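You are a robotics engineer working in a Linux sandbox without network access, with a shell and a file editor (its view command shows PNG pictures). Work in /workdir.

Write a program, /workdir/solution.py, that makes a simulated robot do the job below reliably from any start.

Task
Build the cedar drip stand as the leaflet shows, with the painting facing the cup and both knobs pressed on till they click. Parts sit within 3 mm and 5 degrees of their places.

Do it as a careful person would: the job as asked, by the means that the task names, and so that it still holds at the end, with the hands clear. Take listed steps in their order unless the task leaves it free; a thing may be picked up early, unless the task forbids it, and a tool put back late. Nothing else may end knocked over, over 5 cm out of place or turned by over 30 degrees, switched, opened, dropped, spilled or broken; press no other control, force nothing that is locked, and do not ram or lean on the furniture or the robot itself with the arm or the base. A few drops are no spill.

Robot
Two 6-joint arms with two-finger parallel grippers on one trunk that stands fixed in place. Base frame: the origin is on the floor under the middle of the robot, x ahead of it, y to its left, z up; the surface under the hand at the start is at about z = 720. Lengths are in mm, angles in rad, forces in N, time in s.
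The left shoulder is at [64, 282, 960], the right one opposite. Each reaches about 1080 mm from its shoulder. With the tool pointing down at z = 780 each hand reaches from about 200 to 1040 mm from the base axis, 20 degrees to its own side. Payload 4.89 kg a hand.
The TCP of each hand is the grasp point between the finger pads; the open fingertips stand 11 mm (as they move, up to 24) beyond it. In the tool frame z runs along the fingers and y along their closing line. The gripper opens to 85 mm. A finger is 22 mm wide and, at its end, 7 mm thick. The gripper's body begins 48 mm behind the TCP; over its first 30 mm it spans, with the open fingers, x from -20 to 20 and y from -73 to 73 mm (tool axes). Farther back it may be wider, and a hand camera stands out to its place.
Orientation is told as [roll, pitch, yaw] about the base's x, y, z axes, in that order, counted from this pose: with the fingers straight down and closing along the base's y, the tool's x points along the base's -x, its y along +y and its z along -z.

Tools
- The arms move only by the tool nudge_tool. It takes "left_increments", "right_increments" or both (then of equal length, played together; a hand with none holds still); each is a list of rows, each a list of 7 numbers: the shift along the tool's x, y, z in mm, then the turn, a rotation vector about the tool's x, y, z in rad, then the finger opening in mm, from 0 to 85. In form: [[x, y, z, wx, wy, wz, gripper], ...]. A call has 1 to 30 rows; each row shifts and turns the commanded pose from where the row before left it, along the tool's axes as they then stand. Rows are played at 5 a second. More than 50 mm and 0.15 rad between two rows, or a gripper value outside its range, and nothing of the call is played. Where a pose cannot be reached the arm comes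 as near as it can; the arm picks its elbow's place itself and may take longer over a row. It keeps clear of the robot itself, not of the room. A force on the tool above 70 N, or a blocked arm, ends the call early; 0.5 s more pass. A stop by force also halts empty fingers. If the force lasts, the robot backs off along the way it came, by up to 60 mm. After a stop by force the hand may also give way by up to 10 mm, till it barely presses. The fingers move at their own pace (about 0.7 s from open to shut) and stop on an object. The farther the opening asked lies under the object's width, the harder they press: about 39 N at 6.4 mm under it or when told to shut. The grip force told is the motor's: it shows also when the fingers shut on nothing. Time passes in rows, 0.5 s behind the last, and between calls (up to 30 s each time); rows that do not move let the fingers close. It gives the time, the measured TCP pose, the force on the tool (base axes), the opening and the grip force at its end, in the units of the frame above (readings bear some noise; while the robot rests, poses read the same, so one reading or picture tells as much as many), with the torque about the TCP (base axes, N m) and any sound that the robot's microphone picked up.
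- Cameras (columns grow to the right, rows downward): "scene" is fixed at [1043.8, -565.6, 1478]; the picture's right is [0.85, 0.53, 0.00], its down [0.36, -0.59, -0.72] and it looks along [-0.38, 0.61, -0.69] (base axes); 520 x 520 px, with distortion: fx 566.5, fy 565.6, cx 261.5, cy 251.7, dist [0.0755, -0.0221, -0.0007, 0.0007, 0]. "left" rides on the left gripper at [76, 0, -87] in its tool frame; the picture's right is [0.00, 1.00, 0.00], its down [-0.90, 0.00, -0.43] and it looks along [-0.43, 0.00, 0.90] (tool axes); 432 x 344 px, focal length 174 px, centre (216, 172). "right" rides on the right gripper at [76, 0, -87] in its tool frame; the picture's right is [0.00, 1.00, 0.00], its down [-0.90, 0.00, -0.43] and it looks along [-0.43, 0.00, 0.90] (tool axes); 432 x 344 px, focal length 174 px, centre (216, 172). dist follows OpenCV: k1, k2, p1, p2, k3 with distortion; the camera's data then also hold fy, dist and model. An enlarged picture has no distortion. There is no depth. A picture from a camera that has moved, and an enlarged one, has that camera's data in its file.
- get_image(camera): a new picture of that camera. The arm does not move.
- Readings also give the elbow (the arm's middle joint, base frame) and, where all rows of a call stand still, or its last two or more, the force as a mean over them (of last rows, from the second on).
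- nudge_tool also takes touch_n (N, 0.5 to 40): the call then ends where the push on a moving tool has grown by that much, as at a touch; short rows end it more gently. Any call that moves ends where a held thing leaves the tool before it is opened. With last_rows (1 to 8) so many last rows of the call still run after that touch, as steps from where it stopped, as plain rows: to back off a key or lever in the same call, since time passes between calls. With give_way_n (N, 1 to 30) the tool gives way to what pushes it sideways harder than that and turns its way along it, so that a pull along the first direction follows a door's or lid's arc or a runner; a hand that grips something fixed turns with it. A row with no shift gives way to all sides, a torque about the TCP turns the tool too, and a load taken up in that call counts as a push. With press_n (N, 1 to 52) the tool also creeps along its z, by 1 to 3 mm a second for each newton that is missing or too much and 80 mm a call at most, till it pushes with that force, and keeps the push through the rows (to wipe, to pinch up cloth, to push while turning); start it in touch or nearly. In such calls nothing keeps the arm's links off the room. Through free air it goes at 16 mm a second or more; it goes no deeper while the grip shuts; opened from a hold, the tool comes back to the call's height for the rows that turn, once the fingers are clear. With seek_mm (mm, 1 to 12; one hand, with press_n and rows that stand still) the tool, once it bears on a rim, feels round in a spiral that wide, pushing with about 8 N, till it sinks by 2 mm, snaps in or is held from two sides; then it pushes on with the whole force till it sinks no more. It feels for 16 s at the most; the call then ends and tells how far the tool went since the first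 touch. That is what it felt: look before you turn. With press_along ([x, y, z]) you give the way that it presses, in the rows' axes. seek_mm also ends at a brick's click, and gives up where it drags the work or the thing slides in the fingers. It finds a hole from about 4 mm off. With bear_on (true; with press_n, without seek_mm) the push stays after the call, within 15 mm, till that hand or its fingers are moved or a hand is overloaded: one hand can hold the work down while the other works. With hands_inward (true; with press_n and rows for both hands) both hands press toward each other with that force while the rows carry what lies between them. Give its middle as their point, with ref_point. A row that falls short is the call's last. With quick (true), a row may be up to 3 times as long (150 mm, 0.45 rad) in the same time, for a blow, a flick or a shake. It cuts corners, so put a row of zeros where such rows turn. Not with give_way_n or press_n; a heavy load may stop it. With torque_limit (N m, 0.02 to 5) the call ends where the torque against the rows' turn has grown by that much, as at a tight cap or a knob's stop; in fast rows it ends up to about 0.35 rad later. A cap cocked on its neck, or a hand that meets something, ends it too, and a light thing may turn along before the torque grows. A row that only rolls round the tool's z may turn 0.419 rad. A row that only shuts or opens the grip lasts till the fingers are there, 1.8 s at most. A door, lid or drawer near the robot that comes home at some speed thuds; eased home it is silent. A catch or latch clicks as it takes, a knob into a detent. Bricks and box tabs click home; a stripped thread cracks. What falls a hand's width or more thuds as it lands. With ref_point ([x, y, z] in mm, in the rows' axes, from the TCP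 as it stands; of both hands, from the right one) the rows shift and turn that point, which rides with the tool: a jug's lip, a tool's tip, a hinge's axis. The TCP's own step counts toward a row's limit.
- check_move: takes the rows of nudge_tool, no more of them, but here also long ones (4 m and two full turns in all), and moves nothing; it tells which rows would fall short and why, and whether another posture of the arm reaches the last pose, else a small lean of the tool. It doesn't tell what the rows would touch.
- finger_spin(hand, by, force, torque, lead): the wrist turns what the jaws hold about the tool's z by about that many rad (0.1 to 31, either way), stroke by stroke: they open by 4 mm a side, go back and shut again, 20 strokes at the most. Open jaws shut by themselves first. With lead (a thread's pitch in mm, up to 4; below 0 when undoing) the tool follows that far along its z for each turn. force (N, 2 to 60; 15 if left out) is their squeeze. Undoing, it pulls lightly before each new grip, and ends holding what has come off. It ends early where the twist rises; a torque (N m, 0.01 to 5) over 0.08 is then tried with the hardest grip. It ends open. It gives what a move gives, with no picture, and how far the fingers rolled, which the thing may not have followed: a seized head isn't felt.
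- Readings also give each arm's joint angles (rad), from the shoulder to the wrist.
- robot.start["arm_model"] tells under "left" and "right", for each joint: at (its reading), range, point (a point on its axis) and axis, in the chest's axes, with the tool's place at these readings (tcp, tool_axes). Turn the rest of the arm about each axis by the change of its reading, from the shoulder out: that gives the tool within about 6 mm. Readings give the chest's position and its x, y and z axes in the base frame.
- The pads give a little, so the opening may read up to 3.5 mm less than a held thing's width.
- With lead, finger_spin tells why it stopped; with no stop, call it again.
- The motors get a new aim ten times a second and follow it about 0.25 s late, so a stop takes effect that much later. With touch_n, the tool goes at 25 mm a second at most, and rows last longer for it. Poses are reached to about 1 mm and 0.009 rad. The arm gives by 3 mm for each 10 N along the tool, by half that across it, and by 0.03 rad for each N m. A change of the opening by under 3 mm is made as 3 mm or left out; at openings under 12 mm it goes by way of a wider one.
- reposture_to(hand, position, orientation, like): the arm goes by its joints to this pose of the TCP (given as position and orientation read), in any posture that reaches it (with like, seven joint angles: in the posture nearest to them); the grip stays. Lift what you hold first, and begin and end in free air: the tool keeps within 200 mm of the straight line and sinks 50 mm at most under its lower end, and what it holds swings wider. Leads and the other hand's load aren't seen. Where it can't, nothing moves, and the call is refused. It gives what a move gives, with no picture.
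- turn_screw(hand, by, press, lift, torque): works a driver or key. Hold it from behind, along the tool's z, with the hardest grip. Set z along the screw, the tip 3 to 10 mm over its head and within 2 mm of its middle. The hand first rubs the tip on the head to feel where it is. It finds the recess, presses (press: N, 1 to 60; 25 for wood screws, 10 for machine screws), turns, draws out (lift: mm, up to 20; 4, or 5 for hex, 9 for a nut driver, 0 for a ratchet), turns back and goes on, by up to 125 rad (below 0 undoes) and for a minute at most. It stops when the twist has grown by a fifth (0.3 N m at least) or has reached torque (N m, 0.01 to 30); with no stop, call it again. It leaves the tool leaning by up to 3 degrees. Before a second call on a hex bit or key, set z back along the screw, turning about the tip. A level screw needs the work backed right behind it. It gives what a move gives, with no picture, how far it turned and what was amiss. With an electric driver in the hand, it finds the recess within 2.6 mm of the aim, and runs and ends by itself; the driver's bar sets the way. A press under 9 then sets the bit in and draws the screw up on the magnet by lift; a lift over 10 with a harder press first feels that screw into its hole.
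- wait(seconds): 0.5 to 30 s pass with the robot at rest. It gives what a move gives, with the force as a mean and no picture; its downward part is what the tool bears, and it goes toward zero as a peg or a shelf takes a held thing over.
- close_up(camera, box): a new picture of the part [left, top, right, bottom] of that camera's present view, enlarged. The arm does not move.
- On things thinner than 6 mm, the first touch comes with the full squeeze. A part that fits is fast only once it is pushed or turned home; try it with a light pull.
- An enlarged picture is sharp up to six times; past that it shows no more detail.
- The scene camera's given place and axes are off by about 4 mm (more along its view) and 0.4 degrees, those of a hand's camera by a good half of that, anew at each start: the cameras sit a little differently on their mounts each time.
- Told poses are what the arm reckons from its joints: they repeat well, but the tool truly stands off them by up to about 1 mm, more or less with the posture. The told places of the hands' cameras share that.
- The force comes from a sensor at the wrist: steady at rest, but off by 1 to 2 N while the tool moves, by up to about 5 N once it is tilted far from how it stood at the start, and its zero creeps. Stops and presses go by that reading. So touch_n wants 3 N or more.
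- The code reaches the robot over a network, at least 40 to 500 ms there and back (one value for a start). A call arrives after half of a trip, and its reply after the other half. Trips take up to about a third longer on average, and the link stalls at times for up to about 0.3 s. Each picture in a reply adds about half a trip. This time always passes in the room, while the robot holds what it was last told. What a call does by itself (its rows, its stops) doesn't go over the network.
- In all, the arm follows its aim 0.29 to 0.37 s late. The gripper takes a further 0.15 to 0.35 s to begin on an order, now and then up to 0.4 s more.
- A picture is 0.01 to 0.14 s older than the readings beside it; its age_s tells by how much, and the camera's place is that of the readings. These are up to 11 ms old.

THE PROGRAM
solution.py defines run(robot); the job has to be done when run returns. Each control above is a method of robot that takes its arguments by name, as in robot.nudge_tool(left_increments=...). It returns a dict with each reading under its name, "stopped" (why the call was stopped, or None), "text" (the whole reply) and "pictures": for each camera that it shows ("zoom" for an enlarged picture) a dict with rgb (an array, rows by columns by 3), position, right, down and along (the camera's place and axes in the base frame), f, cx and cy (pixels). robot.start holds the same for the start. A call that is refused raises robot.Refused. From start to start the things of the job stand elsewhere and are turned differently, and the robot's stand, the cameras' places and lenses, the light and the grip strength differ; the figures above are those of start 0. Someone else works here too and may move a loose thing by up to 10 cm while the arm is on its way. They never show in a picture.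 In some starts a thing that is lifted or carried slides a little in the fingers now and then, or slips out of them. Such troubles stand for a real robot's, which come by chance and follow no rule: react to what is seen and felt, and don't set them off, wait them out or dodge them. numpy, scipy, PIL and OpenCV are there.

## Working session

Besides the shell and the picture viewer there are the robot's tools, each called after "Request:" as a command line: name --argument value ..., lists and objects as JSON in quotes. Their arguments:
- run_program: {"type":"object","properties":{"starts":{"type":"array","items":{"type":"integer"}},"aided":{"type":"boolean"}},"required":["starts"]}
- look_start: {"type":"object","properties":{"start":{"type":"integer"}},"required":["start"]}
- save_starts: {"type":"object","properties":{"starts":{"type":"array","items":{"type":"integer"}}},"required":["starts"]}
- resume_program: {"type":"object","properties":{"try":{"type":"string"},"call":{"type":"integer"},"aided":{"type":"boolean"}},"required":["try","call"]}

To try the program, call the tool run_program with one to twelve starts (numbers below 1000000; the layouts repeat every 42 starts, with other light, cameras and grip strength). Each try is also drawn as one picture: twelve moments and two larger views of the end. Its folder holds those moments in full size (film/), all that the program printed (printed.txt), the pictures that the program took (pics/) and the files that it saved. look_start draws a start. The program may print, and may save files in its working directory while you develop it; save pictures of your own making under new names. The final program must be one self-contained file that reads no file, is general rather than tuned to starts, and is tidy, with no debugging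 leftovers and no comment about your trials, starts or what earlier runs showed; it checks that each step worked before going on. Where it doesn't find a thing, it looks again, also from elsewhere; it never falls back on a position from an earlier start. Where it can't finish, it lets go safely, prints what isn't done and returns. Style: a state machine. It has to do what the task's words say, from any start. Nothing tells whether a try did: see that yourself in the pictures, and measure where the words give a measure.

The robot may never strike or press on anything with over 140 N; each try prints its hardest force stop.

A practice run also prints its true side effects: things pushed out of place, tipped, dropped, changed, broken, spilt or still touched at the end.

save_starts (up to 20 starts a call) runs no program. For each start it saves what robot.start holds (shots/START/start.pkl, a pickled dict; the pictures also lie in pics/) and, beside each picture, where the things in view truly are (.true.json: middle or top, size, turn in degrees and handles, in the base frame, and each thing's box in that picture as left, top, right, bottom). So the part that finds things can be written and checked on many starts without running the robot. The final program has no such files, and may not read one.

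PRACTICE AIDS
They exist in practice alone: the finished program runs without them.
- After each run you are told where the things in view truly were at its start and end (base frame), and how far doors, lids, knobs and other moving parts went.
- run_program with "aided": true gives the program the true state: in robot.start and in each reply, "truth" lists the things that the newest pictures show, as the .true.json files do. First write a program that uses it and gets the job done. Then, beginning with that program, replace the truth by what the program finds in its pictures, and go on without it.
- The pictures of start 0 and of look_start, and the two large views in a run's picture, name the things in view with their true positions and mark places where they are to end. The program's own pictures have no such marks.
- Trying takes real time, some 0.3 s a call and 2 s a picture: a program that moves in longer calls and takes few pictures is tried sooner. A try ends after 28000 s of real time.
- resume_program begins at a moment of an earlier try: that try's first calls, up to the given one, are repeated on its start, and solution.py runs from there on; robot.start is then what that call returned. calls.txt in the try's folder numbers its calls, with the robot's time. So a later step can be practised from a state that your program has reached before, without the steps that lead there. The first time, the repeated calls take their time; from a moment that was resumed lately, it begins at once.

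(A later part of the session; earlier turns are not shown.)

```bash
cd /workdir; cat src/30_vision.py
```

```text
# ---------------------------------------------------------------- pictures

def ramp(x, low, high):
    return np.clip((x - low) / (high - low), 0, 1)


class View:
    """One undistorted picture with its camera's pose and what hides things from it."""

    def __init__(self, picture, tint=(0.0, 0.0)):
        self.T = pose(frame(picture["along"], picture["down"]), picture["position"])
        self.f, self.centre = picture["f"], vec(picture["cx"], picture["cy"])
        self.rgb = np.asarray(picture["rgb"], np.float32)
        self.size = vec(self.rgb.shape[1], self.rgb.shape[0])
        self.screens = Solids()
        smooth = cv2.GaussianBlur(self.rgb, (0, 0), 0.8)
        r, g, b = np.log(smooth + 6).transpose(2, 0, 1)
        self.light = smooth.mean(2)
        self.warmth, self.yellow = r - g, g - b
        self.balance(tint)

    def balance(self, tint):
        """Take a colour cast out."""
        self.warmth, self.yellow = self.warmth - float(tint[0]), self.yellow - float(tint[1])
        self.redness = self.warmth - 0.8 * self.yellow
        self.masks = {}

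    @property
    def eye(self):
        return self.T[:3, 3]

    def project(self, points):
        """Pixels and depths of points."""
        local = apply(inv(self.T), points)
        depth = np.maximum(local[..., 2], 1.0)
        return self.centre - 0.5 + self.f * local[..., :2] / depth[..., None], depth

    def rays(self, pixels):
        flat = (np.asarray(pixels, float) + 0.5 - self.centre) / self.f
        return unit(np.concatenate([flat, np.ones_like(flat[..., :1])], -1)) @ self.T[:3, :3].T

    def on_level(self, pixels, z):
        rays = self.rays(pixels)
        return self.eye + rays * ((z - self.eye[2]) / np.minimum(rays[..., 2:], -1e-3))

    def shows(self, points, margin=4, grow=2.0):
        pixels, depth = self.project(points)
        inside = ((pixels > margin) & (pixels < self.size - 1 - margin)).all(1) & (depth > 30)
        inside[inside] = ~self.screens.hide(self.eye, points[inside], grow)
        return inside

    def material(self, name):
        """How much each pixel looks like the material, from 0 to 1."""
        if name not in self.masks:
            if name == "cedar":
                mask = ramp(self.redness, 0.07, 0.17) * ramp(self.warmth, 0.3, 0.42)
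            elif name == "dark":
                mask = ramp(self.redness, 0.03, 0.13) * ramp(self.light, 125, 85)
            elif name == "grey":
                mask = ramp(self.warmth + self.yellow, 0.85, 0.68) * ramp(self.light, 25, 45)
            elif name == "enamel":
                mask = 0.7 * ramp(self.warmth + self.yellow, 0.25, -0.1) + 0.3 * ramp(self.yellow, 0.45, 0.33)
            elif name == "wood":
                mask = ramp(self.yellow, 0.3, 0.4) * ramp(self.redness, 0.16, 0.1)
            else:
                mask = np.ones_like(self.light)
            self.masks[name] = mask.astype(np.float32)
        return self.masks[name]


def sample(image, pixels):
    """The image's values at an array of pixels with two leading axes."""
    pixels = pixels.astype(np.float32)
    return cv2.remap(image, pixels[..., 0], pixels[..., 1], cv2.INTER_LINEAR, borderMode=cv2.BORDER_REPLICATE)


class Traces:
    """A view's edge strength along the normals of a shape's edges, around one pose."""

    def __init__(self, shape, T, view, reach, pivot, screens):
        samples = shape.outline(apply(inv(T), view.eye))
        points = apply(T, samples[:, 0])
        keep = view.shows(points) & ~screens.hide(view.eye, points, -0.8)
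        self.samples, points = samples[keep], points[keep]
        self.count = len(points)
        if self.count < 4:
            self.count = 0
            return
        tangents, inwards = (self.samples[:, k] @ T[:3, :3].T for k in (1, 3))
        pixels, depth = view.project(points)
        along = unit(view.project(points + 0.1 * tangents)[0] - pixels)
        across = along[:, ::-1] * vec(1, -1)
        into = view.project(points + 0.1 * inwards)[0] - pixels
        across *= np.where((across * into).sum(1) < 0, -1, 1)[:, None]
        self.pixels, self.across, self.scale = pixels, across, view.f / depth
        pull = np.column_stack([across, -((pixels + 0.5 - view.centre) * across).sum(1) / view.f])
        pull = pull @ inv(view.T)[:3, :3] @ T[:3, :3] * self.scale[:, None]
        self.slopes = np.hstack([pull, np.cross(self.samples[:, 0] - pivot, pull)])
        self.half = int(np.clip(reach * np.median(self.scale), 3, 60)) + 4
        steps = np.arange(-self.half, self.half + 1.0)
        grid = pixels[:, None] + across[:, None] * steps[:, None]
        layers = np.dstack([view.light, view.redness, view.warmth, view.material(shape.material)])
        trace = sum(sample(layers, grid + k * along[:, None]) for k in (-1.5, 0, 1.5)) / 3
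        change = np.gradient(trace[..., :3], axis=1)
        change[..., 0] /= ndimage.uniform_filter1d(trace[..., 0], 9, axis=1) + 15
        self.strength = np.sqrt(change ** 2 @ vec(1.0, 1.2, 0.5))
        inside = np.maximum(np.roll(trace[..., 3], -2, 1), np.roll(trace[..., 3], -3, 1))
        peak = (self.strength >= np.roll(self.strength, 1, 1)) & (self.strength > np.roll(self.strength, -1, 1))
        peak[:, :2] = peak[:, -3:] = False
        self.peaks = peak * ramp(self.strength, 0.008, 0.035) * (0.15 + 0.85 * inside)
        self.peaks *= 0.7 + 0.3 * ramp(self.strength, 0.03, 0.12)
        before, after = np.roll(self.strength, 1, 1), np.roll(self.strength, -1, 1)
        bend = np.minimum(before + after - 2 * self.strength, -1e-6)
        self.places = steps + np.clip(0.5 * (before - after) / bend, -0.5, 0.5)

    def support(self, moves, width):
        """For each small move of the shape, how much edge lies under its samples."""
        steps = np.arange(-self.half, self.half + 1.0)
        field = np.zeros_like(self.peaks)
        spread = max(width * np.median(self.scale), 0.8)
        for k in range(-int(2 * spread), int(2 * spread) + 1):
            near = abs(steps - k) <= self.half
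            field = np.maximum(field, np.roll(self.peaks, k, 1) * near * np.exp(-0.5 * (k / spread) ** 2))
        index = np.clip(np.rint(moves @ self.slopes.T).astype(int) + self.half, 0, 2 * self.half)
        return field[np.arange(self.count), index].sum(1)

    def match(self, move, width):
        """For each sample the offset of its likeliest edge, in pixels, and a weight."""
        spread = np.maximum(width * self.scale, 0.9)[:, None]
        miss = (self.places - (self.slopes @ move)[:, None]) / spread
        weights = self.peaks / (1 + miss ** 2) ** 2
        best = np.arange(self.count), weights.argmax(1)
        return self.places[best], weights[best]


class Fit:
    """A fitted pose, with the share and the number of edge samples that agree."""

    def __init__(self, T, share=0.0, count=0):
        self.T, self.share, self.count = T, share, count

    def good(self, share=0.5, count=25):
        return self.share >= share and self.count >= count

    def worth(self):
        """Agreeing samples less those that disagree, to choose between fits."""
        return self.count * (self.share - 0.45)


def nudged(T, move, pivot):
    R = turn(move[3:])
    return T @ pose(R, move[:3] + pivot - R @ pivot)


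def fit(shape, T, views, shift, angle, screens=Solids(), pivot=None, tries=1200):
    """Fit the shape's pose to the views, starting from T.

    `shift` (mm) and `angle` (degrees) tell how far off T may be along and about the
    shape's own axes; a 3x3 `shift` or `angle` gives other axes as its columns.
    """
    centres = shape.solids.poses[:, :3, 3]
    pivot = centres[0] if pivot is None else np.asarray(pivot, float)
    basis = np.zeros((6, 6))
    for k, spread in ((0, shift), (3, rad(angle))):
        basis[k:k + 3, k:k + 3] = spread if np.ndim(spread) == 2 else np.eye(3) * spread
    extent = np.linalg.norm(shape.samples[:, 0] - pivot, axis=1).max()
    reach = 1.3 * np.hypot(np.linalg.norm(basis[:3], axis=0).max(),
                           extent * np.linalg.norm(basis[3:], axis=0).max())
    state, result = np.zeros(6), Fit(T)
    for stage, width in enumerate((max(reach / 6, 0.5), max(reach / 14, 0.35), 0.3, 0.2)):
        now = nudged(T, basis @ state, pivot)
        traces = [Traces(shape, now, v, max(reach / 3 ** stage, 1.5), pivot, screens) for v in views]
        traces = [t for t in traces if t.count]
        if not traces:
            return Fit(T)
        step = np.zeros(6)
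        if stage < 2 and tries:
            for scatter in (0.55 / 3 ** stage, 0.2 / 3 ** stage):
                steps = step + RANDOM.normal(size=(tries, 6)) * scatter * RANDOM.uniform(0.2, 1.2, (tries, 1))
                steps[0] = step
                score = sum(t.support(steps @ basis.T, width) for t in traces)
                step = steps[np.argmax(score * (1 - 0.02 * ((state + steps) ** 2).sum(1)))]
        for _ in range(8):
            A, b = np.eye(6) * 4.0, -4.0 * state
            for t in traces:
                offsets, weights = t.match(basis @ step, width)
                J = t.slopes @ basis
                weights = weights / (1.0 + (0.5 * t.scale) ** 2)
                A, b = A + J.T @ (J * weights[:, None]), b + J.T @ (weights * offsets)
            step = np.linalg.solve(A, b)
        state = state + step
        agreement = np.concatenate([t.match(basis @ step, 0.6)[1] for t in traces])
        result = Fit(nudged(T, basis @ state, pivot), np.minimum(agreement / 0.5, 1).mean(), len(agreement))
    return result


class Subject:
    """A shape in the pose where it is thought to be, with all else that may hide it."""

    def __init__(self, shape, T, screens):
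        self.shape, self.T, self.screens = shape, T, screens

    def visible(self, eye, centre, radius):
        """The points of its edges, around the centre, that show from the eye."""
        points = apply(self.T, self.shape.outline(apply(inv(self.T), eye))[:, 0])
        points = points[np.linalg.norm(points - centre, axis=1) < radius]
        return points[~self.screens.hide(eye, points, -0.8)]

    def fit(self, views, shift, angle, pivot, starts=None):
        """The fit, from one or several starting poses, that explains the most of what is seen."""
        fits = [fit(self.shape, T, views, shift, angle, self.screens, pivot, 800) for T in starts or [self.T]]
        fits = sorted(fits, key=lambda f: -f.worth())[:3]
        if starts:
            fits = [fit(self.shape, f.T, views, np.multiply(shift, 0.3), np.multiply(angle, 0.3), self.screens, pivot, 400)
                    for f in fits]
        return max(fits, key=Fit.worth)


CELL = 4.0
GRID = np.stack(np.meshgrid(np.arange(300, 1164, CELL), np.arange(-760, 704, CELL)), -1)


def colour_cast(views):
    """How far the table's wood is off its true colour in these views."""
    points = np.insert(GRID[60:-60:3, 40:160:3].reshape(-1, 2), 2, TABLE, 1)
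    colours = np.vstack([sample(np.dstack([v.warmth, v.yellow, v.material("wood")]),
                                v.project(points[v.shows(points)])[0][None])[0] for v in views])
    wood = colours[colours[:, 2] > 0.5, :2]
    return np.median(wood, 0) - vec(0.44, 0.54) if len(wood) > 100 else np.zeros(2)


def level_map(views, material, z, screens=Solids()):
    """For each cell of the grid at this height, how well all views agree on the material."""
    points = np.insert(GRID, 2, z, -1)
    coarse = points[::2, ::2].reshape(-1, 3)
    total, count = np.zeros(GRID.shape[:2]), np.zeros(GRID.shape[:2])
    for view in views:
        seen = view.shows(coarse)
        seen[seen] = ~screens.hide(view.eye, coarse[seen])
        seen = seen.reshape(len(GRID) // 2, -1).repeat(2, 0).repeat(2, 1)
        total += seen * np.log(sample(view.material(material), view.project(points)[0]) + 0.08)
        count += seen
    return np.where(count > 0, np.exp(total / np.maximum(count, 1)) - 0.08, 0).astype(np.float32)


def footprints(field, solids, rest, yaws, region, count):
    """The best (score, pose) at which the solids, lying as `rest`, match a level map."""
    lying = solids.placed(rest)
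    half = int((np.hypot(*lying.poses[:, :2, 3].T) + np.linalg.norm(lying.halves, axis=1)).max() / CELL) + 4
    ticks = np.arange(-half, half + 1) * CELL
    points = np.insert(np.stack(np.meshgrid(ticks, ticks), -1).reshape(-1, 2), 2, 0.0, 1)
    inside = lying.hide(vec(0, 0, 1e5), points).reshape(len(ticks), -1)
    around = ndimage.binary_dilation(inside, iterations=4) & ~ndimage.binary_dilation(inside)
    kernel = (inside / inside.sum() - around / around.sum()).astype(np.float32)
    turned = [cv2.warpAffine(kernel, cv2.getRotationMatrix2D((half, half), -yaw, 1), kernel.shape) for yaw in yaws]
    scores = np.array([cv2.filter2D(field, -1, k) * region for k in turned])
    highest = np.array([cv2.dilate(layer, np.ones((7, 7))) for layer in scores])
    highest = np.maximum(highest, np.maximum(np.roll(highest, 1, 0), np.roll(highest, -1, 0)))
    peaks = np.argwhere((scores == highest) & (scores > 0.08))
    peaks = peaks[np.argsort(-scores[tuple(peaks.T)])[:count]]
    return [(scores[k, i, j], at(*GRID[i, j], 0, yaws[k]) @ rest) for k, i, j in peaks]
```

```bash
cd /workdir; cat src/40_arm.py src/50_parts.py
```

```text
# ---------------------------------------------------------------- the arms

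UPPER_ARM, FOREARM, WRIST_SIDE, WRIST_LINK, TOOL_LENGTH = 425.0, 392.0, 134.0, 100.0, 242.0
FULL_OPEN = 85.0
PALM = Solids.box((-20, 20), (-38, 38), (-110, -48))


def fingertip(opening):
    """How far the fingertips stand beyond the TCP."""
    return np.interp(opening, (0, 25, 40, 62, 72, 85), (24.4, 24.4, 22.9, 19.0, 16.0, 11.4))


def bar(a, b, half_width):
    """A link of the fingers between two points of the tool's y-z plane."""
    along = pose(frame(b - a, np.cross(b - a, EX)), a)
    return Solids.box((-half_width, half_width), (-6, 6), (-5, np.linalg.norm(b - a) + 5), along)


def finger_solids(opening):
    """The pads, and the parallel links that carry them."""
    tip, y = fingertip(opening), opening / 2
    swing = np.degrees(np.arcsin((y - 5.4) / 57.2))
    link, inner, outer = about(EX, -swing) @ vec(0, 0, 57.2), vec(0, 12.7, -76.6), vec(0, 30.6, -83.1)
    knuckle = outer + about(EX, 40.5 - swing) @ vec(0, 31.5, -3.8)
    pads = Solids.box((-11, 11), (y, y + 7), (tip - 38, tip)) + Solids.box((-8, 8), (y + 7, y + 13), (tip - 38, tip - 6))
    links = (bar(inner, inner + link, 19.5) + bar(outer, knuckle, 14) + bar(knuckle, outer + link, 14)
             + Solids.box((-14, 14), (y + 3, y + 26), (tip - 56, tip - 38)))
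    return pads + pads.placed(at(0, 0, 0, 180)), links + links.placed(at(0, 0, 0, 180))


def hand_solids(mount):
    """The hand's rigid parts: palm, body, the camera on its stalk and the box opposite."""
    return (PALM + Solids.cylinder(42, (-200, -104))
            + Solids.box((-55, -27), (-15, 15), (-123, -85))
            + Solids.box((-14, 14), (-14, 14), (-28, 0), mount)
            + Solids.box((36, 72), (-8, 8), (-128, -100)))


class Kinematics:
    """One arm, elbow up and wrist down. Joints: swing, shoulder, elbow, pitch, lean, roll."""

    def __init__(self, foot):
        self.foot = np.asarray(foot, float)
        self.side = -np.sign(self.foot[1])

    def joints(self, T, slack=6.0):
        """The joints for a tool pose, or None where it is out of reach by `slack`."""
        z = T[:3, 2]
        wrist = T[:3, 3] - TOOL_LENGTH * z - self.foot
        spread = np.hypot(wrist[0], wrist[1])
        if spread < 2 * WRIST_SIDE:
            return None
        swing = np.arctan2(wrist[1], wrist[0]) - np.arcsin(self.side * WRIST_SIDE / spread)
        ahead, across = vec(np.cos(swing), np.sin(swing), 0), vec(-np.sin(swing), np.cos(swing), 0)
        lean, pitch = np.arcsin(np.clip(z @ across, -1, 1)), np.arctan2(z @ ahead, -z[2])
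        link = np.cos(pitch) * ahead + np.sin(pitch) * EZ
        roll = np.arctan2(T[:3, 1] @ link, -T[:3, 0] @ link)
        r, h = wrist @ ahead - WRIST_LINK * np.cos(pitch), wrist[2] - WRIST_LINK * np.sin(pitch)
        span = np.hypot(r, h)
        if span > UPPER_ARM + FOREARM - slack or span < 200 or abs(lean) > 1.3:
            return None
        if abs(roll) > 3.05 - 0.01 * slack or not -1.3 < pitch < 1.5:
            return None
        elbow = np.arccos(np.clip((span ** 2 - UPPER_ARM ** 2 - FOREARM ** 2) / (2 * UPPER_ARM * FOREARM), -1, 1))
        shoulder = np.arctan2(h, r) + np.arctan2(FOREARM * np.sin(elbow), UPPER_ARM + FOREARM * np.cos(elbow))
        return vec(swing, shoulder, elbow, pitch, lean, roll)

    def spare(self, q):
        """How much farther the arm could stretch."""
        return UPPER_ARM + FOREARM - abs(UPPER_ARM + FOREARM * np.exp(1j * q[2]))

    def chain(self, q):
        """The tool's pose and the arm's links as (start, end, radius)."""
        swing, shoulder, elbow, pitch, lean, roll = q
        ahead, across = vec(np.cos(swing), np.sin(swing), 0), vec(-np.sin(swing), np.cos(swing), 0)
        inward = self.side * across

        def slope(angle):
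            return np.cos(angle) * ahead + np.sin(angle) * EZ

        bend = self.foot + UPPER_ARM * slope(shoulder)
        end = bend + FOREARM * slope(shoulder - elbow)
        knuckle, link = end + WRIST_SIDE * inward, slope(pitch)
        wrist = knuckle + WRIST_LINK * link
        z = np.cos(lean) * slope(pitch - np.pi / 2) + np.sin(lean) * across
        x = -np.cos(roll) * link - np.sin(roll) * np.cross(z, link)
        tool = pose(np.column_stack([x, np.cross(z, x), z]), wrist + TOOL_LENGTH * z)
        links = [(self.foot + 138 * inward, bend + 138 * inward, 62), (bend, end, 50),
                 (end - 20 * inward, knuckle, 48), (knuckle - 25 * link, wrist, 46),
                 (wrist - 25 * z, wrist + 50 * z, 46)]
        return tool, links

    def link_balls(self, q):
        return np.array([[*(a + (b - a) * t), r] for a, b, r in self.chain(q)[1]
                         for t in np.linspace(0, 1, int(np.linalg.norm(b - a) / 40) + 2)])

    def link_solids(self, q):
        solids = Solids()
        for a, b, r in self.chain(q)[1]:
            along = pose(frame(b - a, vec(0.3, 0.5, 0.8)), a)
            solids += Solids.cylinder(r, (-0.7 * r, np.linalg.norm(b - a) + 0.7 * r), along)
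        return solids


def make_pads():
    """The open finger pads in the tool's frame, by which a hand's camera is set right."""
    s = Shape("any", 1.0)
    for k in (1, -1):
        s.line((11, k * 44.0, -23), (11, k * 44.0, 5), EX, k * EY)
        s.line((11, k * 49.1, -23), (11, k * 49.1, 5), EX, -k * EY)
        s.line((-10.8, k * 42.5, -23), (-10.8, k * 42.5, 5), -k * EY, EX)
        s.line((-6, k * 42.5, 11.0), (6, k * 42.5, 11.0), -k * EY, -EZ, 0.5)
        s.line((11, k * 44.5, -26.45), (11, k * 48.7, -26.45), EX, EZ, 0.3)
        s.line((9.8, k * 44.5, 9.4), (9.8, k * 48.7, 9.4), EX, -EZ, 0.3)
    s.solid(Solids.box((-11, 11), (-42, 42), (-20, 11)), screen=False)
    return s


PADS = make_pads()


class Arm:
    """One arm with its hand and camera: what it was told, what it reads and what it holds."""

    def __init__(self, robot, name, readings):
        self.robot, self.name, self.readings = robot, name, readings
        foot = vec(*readings["chest position"]) + readings["arm_model"][name]["point"][0]
        self.kinematics = Kinematics(foot)
        self.aim, self.grip = self.T, FULL_OPEN
        picture = robot.start["pictures"][name]
        self.mount = inv(self.T) @ View(picture).T
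        self.focal, self.centre = picture["f"], vec(picture["cx"], picture["cy"])
        self.size = vec(*picture["rgb"].shape[1::-1])
        self.body = hand_solids(self.mount)
        self.body_balls = balls(self.body, 14)
        self.finger_balls = {}
        self.tint, self.calibrated = np.zeros(2), False
        self.park = self.kinematics.joints(pose(DOWN, (470, 1.05 * foot[1], 1160)))

    def reading(self, key):
        return self.readings[f"{self.name}_{key}"]

    @property
    def T(self):
        R = Rotation.from_euler("xyz", self.reading("orientation")).as_matrix() @ DOWN
        return pose(R, self.reading("position"))

    @property
    def opening(self):
        return self.reading("opening")

    @property
    def force(self):
        return vec(*self.readings.get(f"{self.name}_mean force", self.reading("ft_force")))

    def note(self, reply):
        for hand in HANDS:
            self.readings.pop(f"{hand}_mean force", None)
        self.readings.update(reply)
        return reply

    def rest(self, seconds=0.5):
        return self.note(self.robot.wait(seconds=seconds))

    @property
    def joints(self):
        return self.kinematics.joints(self.aim, -20.0)

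    def balls_at(self, opening):
        """Balls that line the pads, and the rest of the hand, with the room that each should keep."""
        key = round(opening)
        if key not in self.finger_balls:
            pads, links = finger_solids(key)
            self.finger_balls[key] = (balls(pads, 3.5) + vec(0, 0, 0, 1.5),
                                      np.vstack([balls(links, 7), self.body_balls]) + vec(0, 0, 0, 3.5))
        return self.finger_balls[key]

    def room(self, q, opening, obstacles, load=np.zeros((0, 4))):
        """The least spare room around the arm, the hand and its load at these joints."""
        hand = moved_balls(self.kinematics.chain(q)[0], np.vstack([*self.balls_at(opening), load]))
        lining = np.vstack([hand, self.kinematics.link_balls(q) + vec(0, 0, 0, 12.0)])
        return obstacles.room(lining)

    def ease(self, poses, opening, obstacles, load=np.zeros((0, 4))):
        """A cost for taking these poses: infinite where one is out of reach or collides."""
        joints = [self.kinematics.joints(T, 10.0) for T in poses]
        if any(q is None for q in joints) or np.ptp([q[5] for q in joints]) > 2:
            return np.inf
        room = 10.0
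        for q in joints:
            room = min(room, self.room(q, opening, obstacles, load))
            if room < 0:
                return np.inf
        return (10.0 - room) / 12 + max(40 - min(map(self.kinematics.spare, joints)), 0) / 80

    def solids_at(self, q, opening):
        pads, links = finger_solids(opening)
        return (pads + links + self.body).placed(self.kinematics.chain(q)[0]) + self.kinematics.link_solids(q)

    def solids(self, own_view=False):
        """The arm as it stands; for its own camera, only what lies before the lens."""
        if not own_view:
            return self.solids_at(self.joints, self.opening)
        pads, links = finger_solids(self.opening)
        return (pads + links + PALM).placed(self.T)

    def play(self, poses, grip=None, step=45.0, angle=0.13, **options):
        """Move through the poses in straight lines; returns the last reply."""
        self.grip = self.grip if grip is None else float(np.clip(grip, 0, FULL_OPEN))
        track = [self.aim]
        for goal in poses:
            start = track[-1]
            distance, degrees = gap(start, goal)
            n = int(np.ceil(max(distance / step, rad(degrees) / angle, 1e-9)))
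            track += [blend(start, goal, (i + 1) / n) for i in range(n)]
        for first in range(0, len(track) - 1, 30):
            piece = track[first:first + 31]
            steps = [inv(a) @ b for a, b in zip(piece, piece[1:])]
            rows = [[*map(float, s[:3, 3]), *map(float, turn_of(s[:3, :3])), self.grip] for s in steps]
            reply = self.note(self.robot.nudge_tool(**{f"{self.name}_increments": rows}, **options))
            self.aim = piece[-1]
            if reply["stopped"]:
                between = [blend(a, b, t) for a, b in zip(piece, piece[1:]) for t in np.linspace(0, 1, 11)]
                self.aim = min(between, key=lambda T: np.dot(gap(T, self.T), (1, 2)))
                break
        distance, degrees = gap(self.aim, self.T)
        if {"press_n", "give_way_n"} & set(options) or distance > 12 or degrees > 4:
            self.aim = self.T
        elif not options:
            self.aim = blend(self.aim, self.T, 0.3)
        return reply

    def reach(self, T, tolerance=0.3):
        """Come to the pose closely, trying again where the joints' steps leave an error."""
        self.play([T])
        for _ in range(5):
            error = T[:3, 3] - self.T[:3, 3]
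            if np.hypot(error[0], error[1]) < tolerance:
                break
            self.play([pose(T[:3, :3] @ turn(RANDOM.normal(size=3) * 0.001), self.aim[:3, 3] + 0.6 * error)])

    def set_fingers(self, opening):
        return self.play([self.aim], opening)

    def sees(self, point):
        """Whether the point lies well within the camera's picture."""
        local = apply(inv(self.T @ self.mount), point)
        return (abs(local[:2]) * self.focal < 0.45 * self.size * local[2]).all()

    def window(self, points, border):
        """The box of the camera's picture that holds the points."""
        local = apply(inv(self.T @ self.mount), points)
        pixels = self.centre + self.focal * local[:, :2] / np.maximum(local[:, 2:], 20)
        return enclosing_box(pixels, self.size, border * self.focal / max(np.median(local[:, 2]), 50))

    def picture(self, points=None, border=8.0):
        """A picture of the whole view, or one enlarged around the points."""
        if points is None:
            picture = self.robot.get_image(camera=self.name)["pictures"][self.name]
        else:
            picture = self.robot.close_up(camera=self.name, box=self.window(points, border))["pictures"]["zoom"]
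        view = View(picture, self.tint)
        view.T, view.screens = self.T @ self.mount, self.solids(own_view=True)
        return view

    def calibrate(self):
        """Find where the camera truly sits, from the open fingers that it sees."""
        views = [self.picture(apply(self.T, list(itertools.product((-11, 11), (42 * k, 50 * k), (-26, 12)))), 7)
                 for k in (1, -1)]
        for view in views:
            view.T, view.screens = self.mount, Solids()
        found = fit(PADS, np.eye(4), views, 5.0, 0.3, pivot=self.mount[:3, 3], tries=4000)
        self.calibrated = found.good(0.7)
        if self.calibrated:
            self.mount = inv(found.T) @ self.mount


def enclosing_box(pixels, size, border):
    """A box of the picture's proportions around the pixels, for six times at the most."""
    low, high = np.clip(pixels.min(0) - border, 0, size), np.clip(pixels.max(0) + border, 0, size)
    half = size / 2 * np.clip(((high - low) / size).max(), 1 / 6, 1)
    middle = np.clip((low + high) / 2, half, size - half)
    return [round(float(x), 1) for x in (*(middle - half), *(middle + half))]


# ---------------------------------------------------------------- the parts

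class Grasp:
    """The tool's pose in a part's frame, with the width between the pads."""

    def __init__(self, T, width, cost, play):
        self.T, self.width, self.cost = T, width, cost
        self.opening = min(width + 2 * play, FULL_OPEN)


def grasps_at(point, toward, closing, width, depth, cost=0.0, play=8.0, low_camera=0.0):
    """A grasp, both ways round, whose pads meet the part at `point`, `depth` beyond the TCP."""
    axes = [frame(toward, side * closing) for side in (1, -1)]
    return [Grasp(pose(R, point - depth * R[:, 2]), width, cost + low_camera * R[2, 0], play) for R in axes]


def slanted(azimuth, tilt):
    """Approach and closing directions for a tool that leans from the part's z toward the azimuth."""
    R = about(EZ, azimuth)
    return R @ about(EY, tilt) @ -EZ, R @ EY


def base_grasps():
    """By the outside of the ring, with the weight hanging along the closing line."""
    return grasps_at(vec(0, CUP_Y, 1), -EZ, EY, 2 * RING_RADIUS, fingertip(2 * RING_RADIUS), play=5.0)


def post_grasps():
    found = []
    for azimuth, tilt, height, out in itertools.product((0, 90, 180, 270), (38, 46, 55, 70, 90), (135, 110), (4, 12)):
        cost = abs(tilt - 46) / 40 + out / 30 + (height - 110) / 100
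        found += grasps_at(about(EZ, azimuth) @ vec(out, 0, height), *slanted(azimuth, tilt),
                           24.0 if azimuth % 180 else 40.0, 8.0, cost, 6.0, low_camera=0.2)
    return found


def panel_grasps():
    found = []
    for x, tilt in itertools.product((-16, 0, 16), (-30, -20, -10, 0, 10, 20, 30)):
        found += grasps_at(vec(x, 0, PANEL_HEIGHT), *slanted(0, tilt), 6.0, 0.0, abs(x) / 30 + abs(tilt) / 40)
    return found


def cup_grasps():
    found = []
    for azimuth, tilt in itertools.product(range(0, 360, 15), (0, 15, 30, 50, 70, 90)):
        point, depth = (vec(0, 0, 52), 6.0) if tilt < 45 else (vec(0, 0, 44), 10.0)
        found += grasps_at(point, *slanted(azimuth, tilt), 56.0, depth, abs(tilt - 15) / 50)
    return found


def top_grasps():
    """One finger in the big hole and one on the edge, at the back, a side or the front."""
    found = []
    for azimuth, edge, cost in ((90, 94.0, 0.0), (0, 85.0, 0.3), (180, 85.0, 0.3), (270, 46.0, 0.8)):
        out = about(EZ, azimuth) @ EX
        for tilt, tips in itertools.product((-24, -12, 0, 12, 24), (-2.0, 5.0)):
            inner = np.sqrt(SOCK_HOLE_RADIUS ** 2 - (11 + abs(tilt) / 8) ** 2)
            toward = about(out, tilt) @ -EZ
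            point = vec(0, CUP_Y, 7) + out * (inner + edge) / 2
            depth = fingertip(edge - inner) + (tips - 7) / np.cos(rad(tilt))
            found += grasps_at(point, toward, out, edge - inner, depth, cost + abs(tilt) / 30 + (tips + 2) / 7, 6.0)
    return found


def knob_grasps():
    found = []
    for azimuth, tilt in itertools.product(range(0, 360, 15), (0, 25, 50, 62, 75, 90, 110, 128)):
        depth = 14.0 if tilt < 45 else 20.0 - 4.0 * np.sin(rad(tilt)) ** 4
        found += grasps_at(vec(0, 0, 18), *slanted(azimuth, tilt), 23.0, depth, max(tilt - 65, 0) / 40, 7.0)
    return found


def sock_grasps():
    """Across the handle."""
    found = []
    for tilt, roll in itertools.product((-30, -15, 0, 20, 40, 60), (-50, -25, 0, 25, 50)):
        toward, closing = (about(EY, roll) @ v for v in slanted(270, tilt))
        found += grasps_at(vec(0, -70, 7), toward, closing, 14.0, 14.0, abs(tilt - 10) / 60 + abs(roll) / 50)
    return found


def corners(x, y, z):
    return np.array(list(itertools.product(x, y, z)), float)


class Kind:
    """What is known about one sort of part.

    colour  the material by which it is sought
    rests   the poses in which it can lie on a level surface at z = 0
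    twins   moves of the part in its own frame that a first look cannot tell apart
    joint   points around the piece of it that goes into the stand
    entry   how far above its seat it first meets the stand
    lift    how far it is lifted straight up from where it lies
    spins   the turns about its axis with which it fits its seat alike
    """

    def __init__(self, shape, colour, grasps, rests, twins, joint, entry, lift, spins=(0,)):
        self.shape, self.colour, self.rests, self.twins = shape, colour, rests, twins
        self.joint, self.entry, self.lift, self.spins = joint, entry, lift, spins
        self.round = len(spins) > 2
        self.grasps = sorted(grasps, key=lambda grasp: grasp.cost)
        self.balls = balls(shape.solids, 8)
        low, high = (self.balls[:, :3] - self.balls[:, 3:]).min(0), (self.balls[:, :3] + self.balls[:, 3:]).max(0)
        self.corners, self.middle = corners(*zip(low, high)), (low + high) / 2

    def levelled(self, T):
        """A round part's pose with its spin chosen so that its y axis points up where it lies."""
        if not self.round:
            return T
        return pose(frame(T[:3, 2], EZ if 25 < tilt_of(T) < 155 else EY), T[:3, 3])


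def turned_about(point, R):
    return pose(R, point - R @ point)


def on_its_side(height, tilt=90.0, spin=0.0):
    return pose(about(EX, tilt) @ about(EZ, spin), (0, 0, height))


SAME, HALF_TURN, ALL_ROUND = np.eye(4), at(0, 0, 0, 180), range(0, 360, 15)
END_FOR_END = turned_about(vec(0, 0, POST_LENGTH / 2), about(EX, 180))
KINDS = {
    "base": Kind(BASE, "cedar", base_grasps(), [at(0, 0, BASE_HEIGHT)], [SAME, HALF_TURN],
                 corners((-85, 85), (-70, 70), (0,)), 0.0, 6.0),
    "post": Kind(POST, "cedar", post_grasps(), [on_its_side(20), on_its_side(12, spin=90)],
                 [SAME, HALF_TURN, END_FOR_END, END_FOR_END @ HALF_TURN],
                 corners((-12, 12), (-20, 20), (-TENON_LENGTH, 12)), TENON_LENGTH, 50.0),
    "panel": Kind(PANEL, None, panel_grasps(), [], [SAME, HALF_TURN],
                  corners((-66, 66), (-12, 12), (0, 25)), POST_LENGTH, 35.0),
    "cup": Kind(CUP, "enamel", cup_grasps(), [SAME, on_its_side(24.7, 86.5)], [SAME],
                corners((-30, 30), (-30, 30), (0, 50)), RING_HEIGHT, 40.0, ALL_ROUND),
    "top": Kind(TOP, "cedar", top_grasps(), [SAME], [SAME],
                corners((-75, 75), (0, 40), (0, TOP_THICKNESS)), PIN_LENGTH, 35.0),
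    "knob": Kind(KNOB, "dark", knob_grasps(), [SAME, on_its_side(11.2, 86.0)], [SAME],
                 corners((-14, 14), (-14, 14), (0, KNOB_HEIGHT)), PIN_LENGTH - TOP_THICKNESS, 35.0, ALL_ROUND),
    "sock": Kind(SOCK, None, sock_grasps(), [], [at(0, 0, 0, yaw) for yaw in range(0, 360, 20)],
                 corners((-38, 38), (-88, 38), (0, 10)), SOCK_DEPTH, SOCK_DEPTH + 22),
}


class Part:
    """One part: its seat in the base's frame, where it is, and whether it is built in."""

    def __init__(self, name, kind, seat):
        self.name, self.kind, self.seat = name, KINDS[kind], seat
        self.T, self.done = None, False

    def solids(self):
        return self.kind.shape.solids.placed(self.T)


def leaflet_steps():
    """The parts in the order in which the leaflet builds them in."""
    deck = POST_LENGTH + TOP_THICKNESS
    return [Part("base", "base", SAME),
            Part("first post", "post", at(-POST_X, POST_Y, 0)),
            Part("second post", "post", at(POST_X, POST_Y, 0, 180)),
            Part("panel", "panel", at(0, POST_Y, 0)),
            Part("cup", "cup", at(0, CUP_Y, 0)),
            Part("top board", "top", at(0, 0, POST_LENGTH)),
            Part("first knob", "knob", at(-POST_X, POST_Y, deck)),
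            Part("second knob", "knob", at(POST_X, POST_Y, deck)),
            Part("sock", "sock", at(0, CUP_Y, deck))]
```

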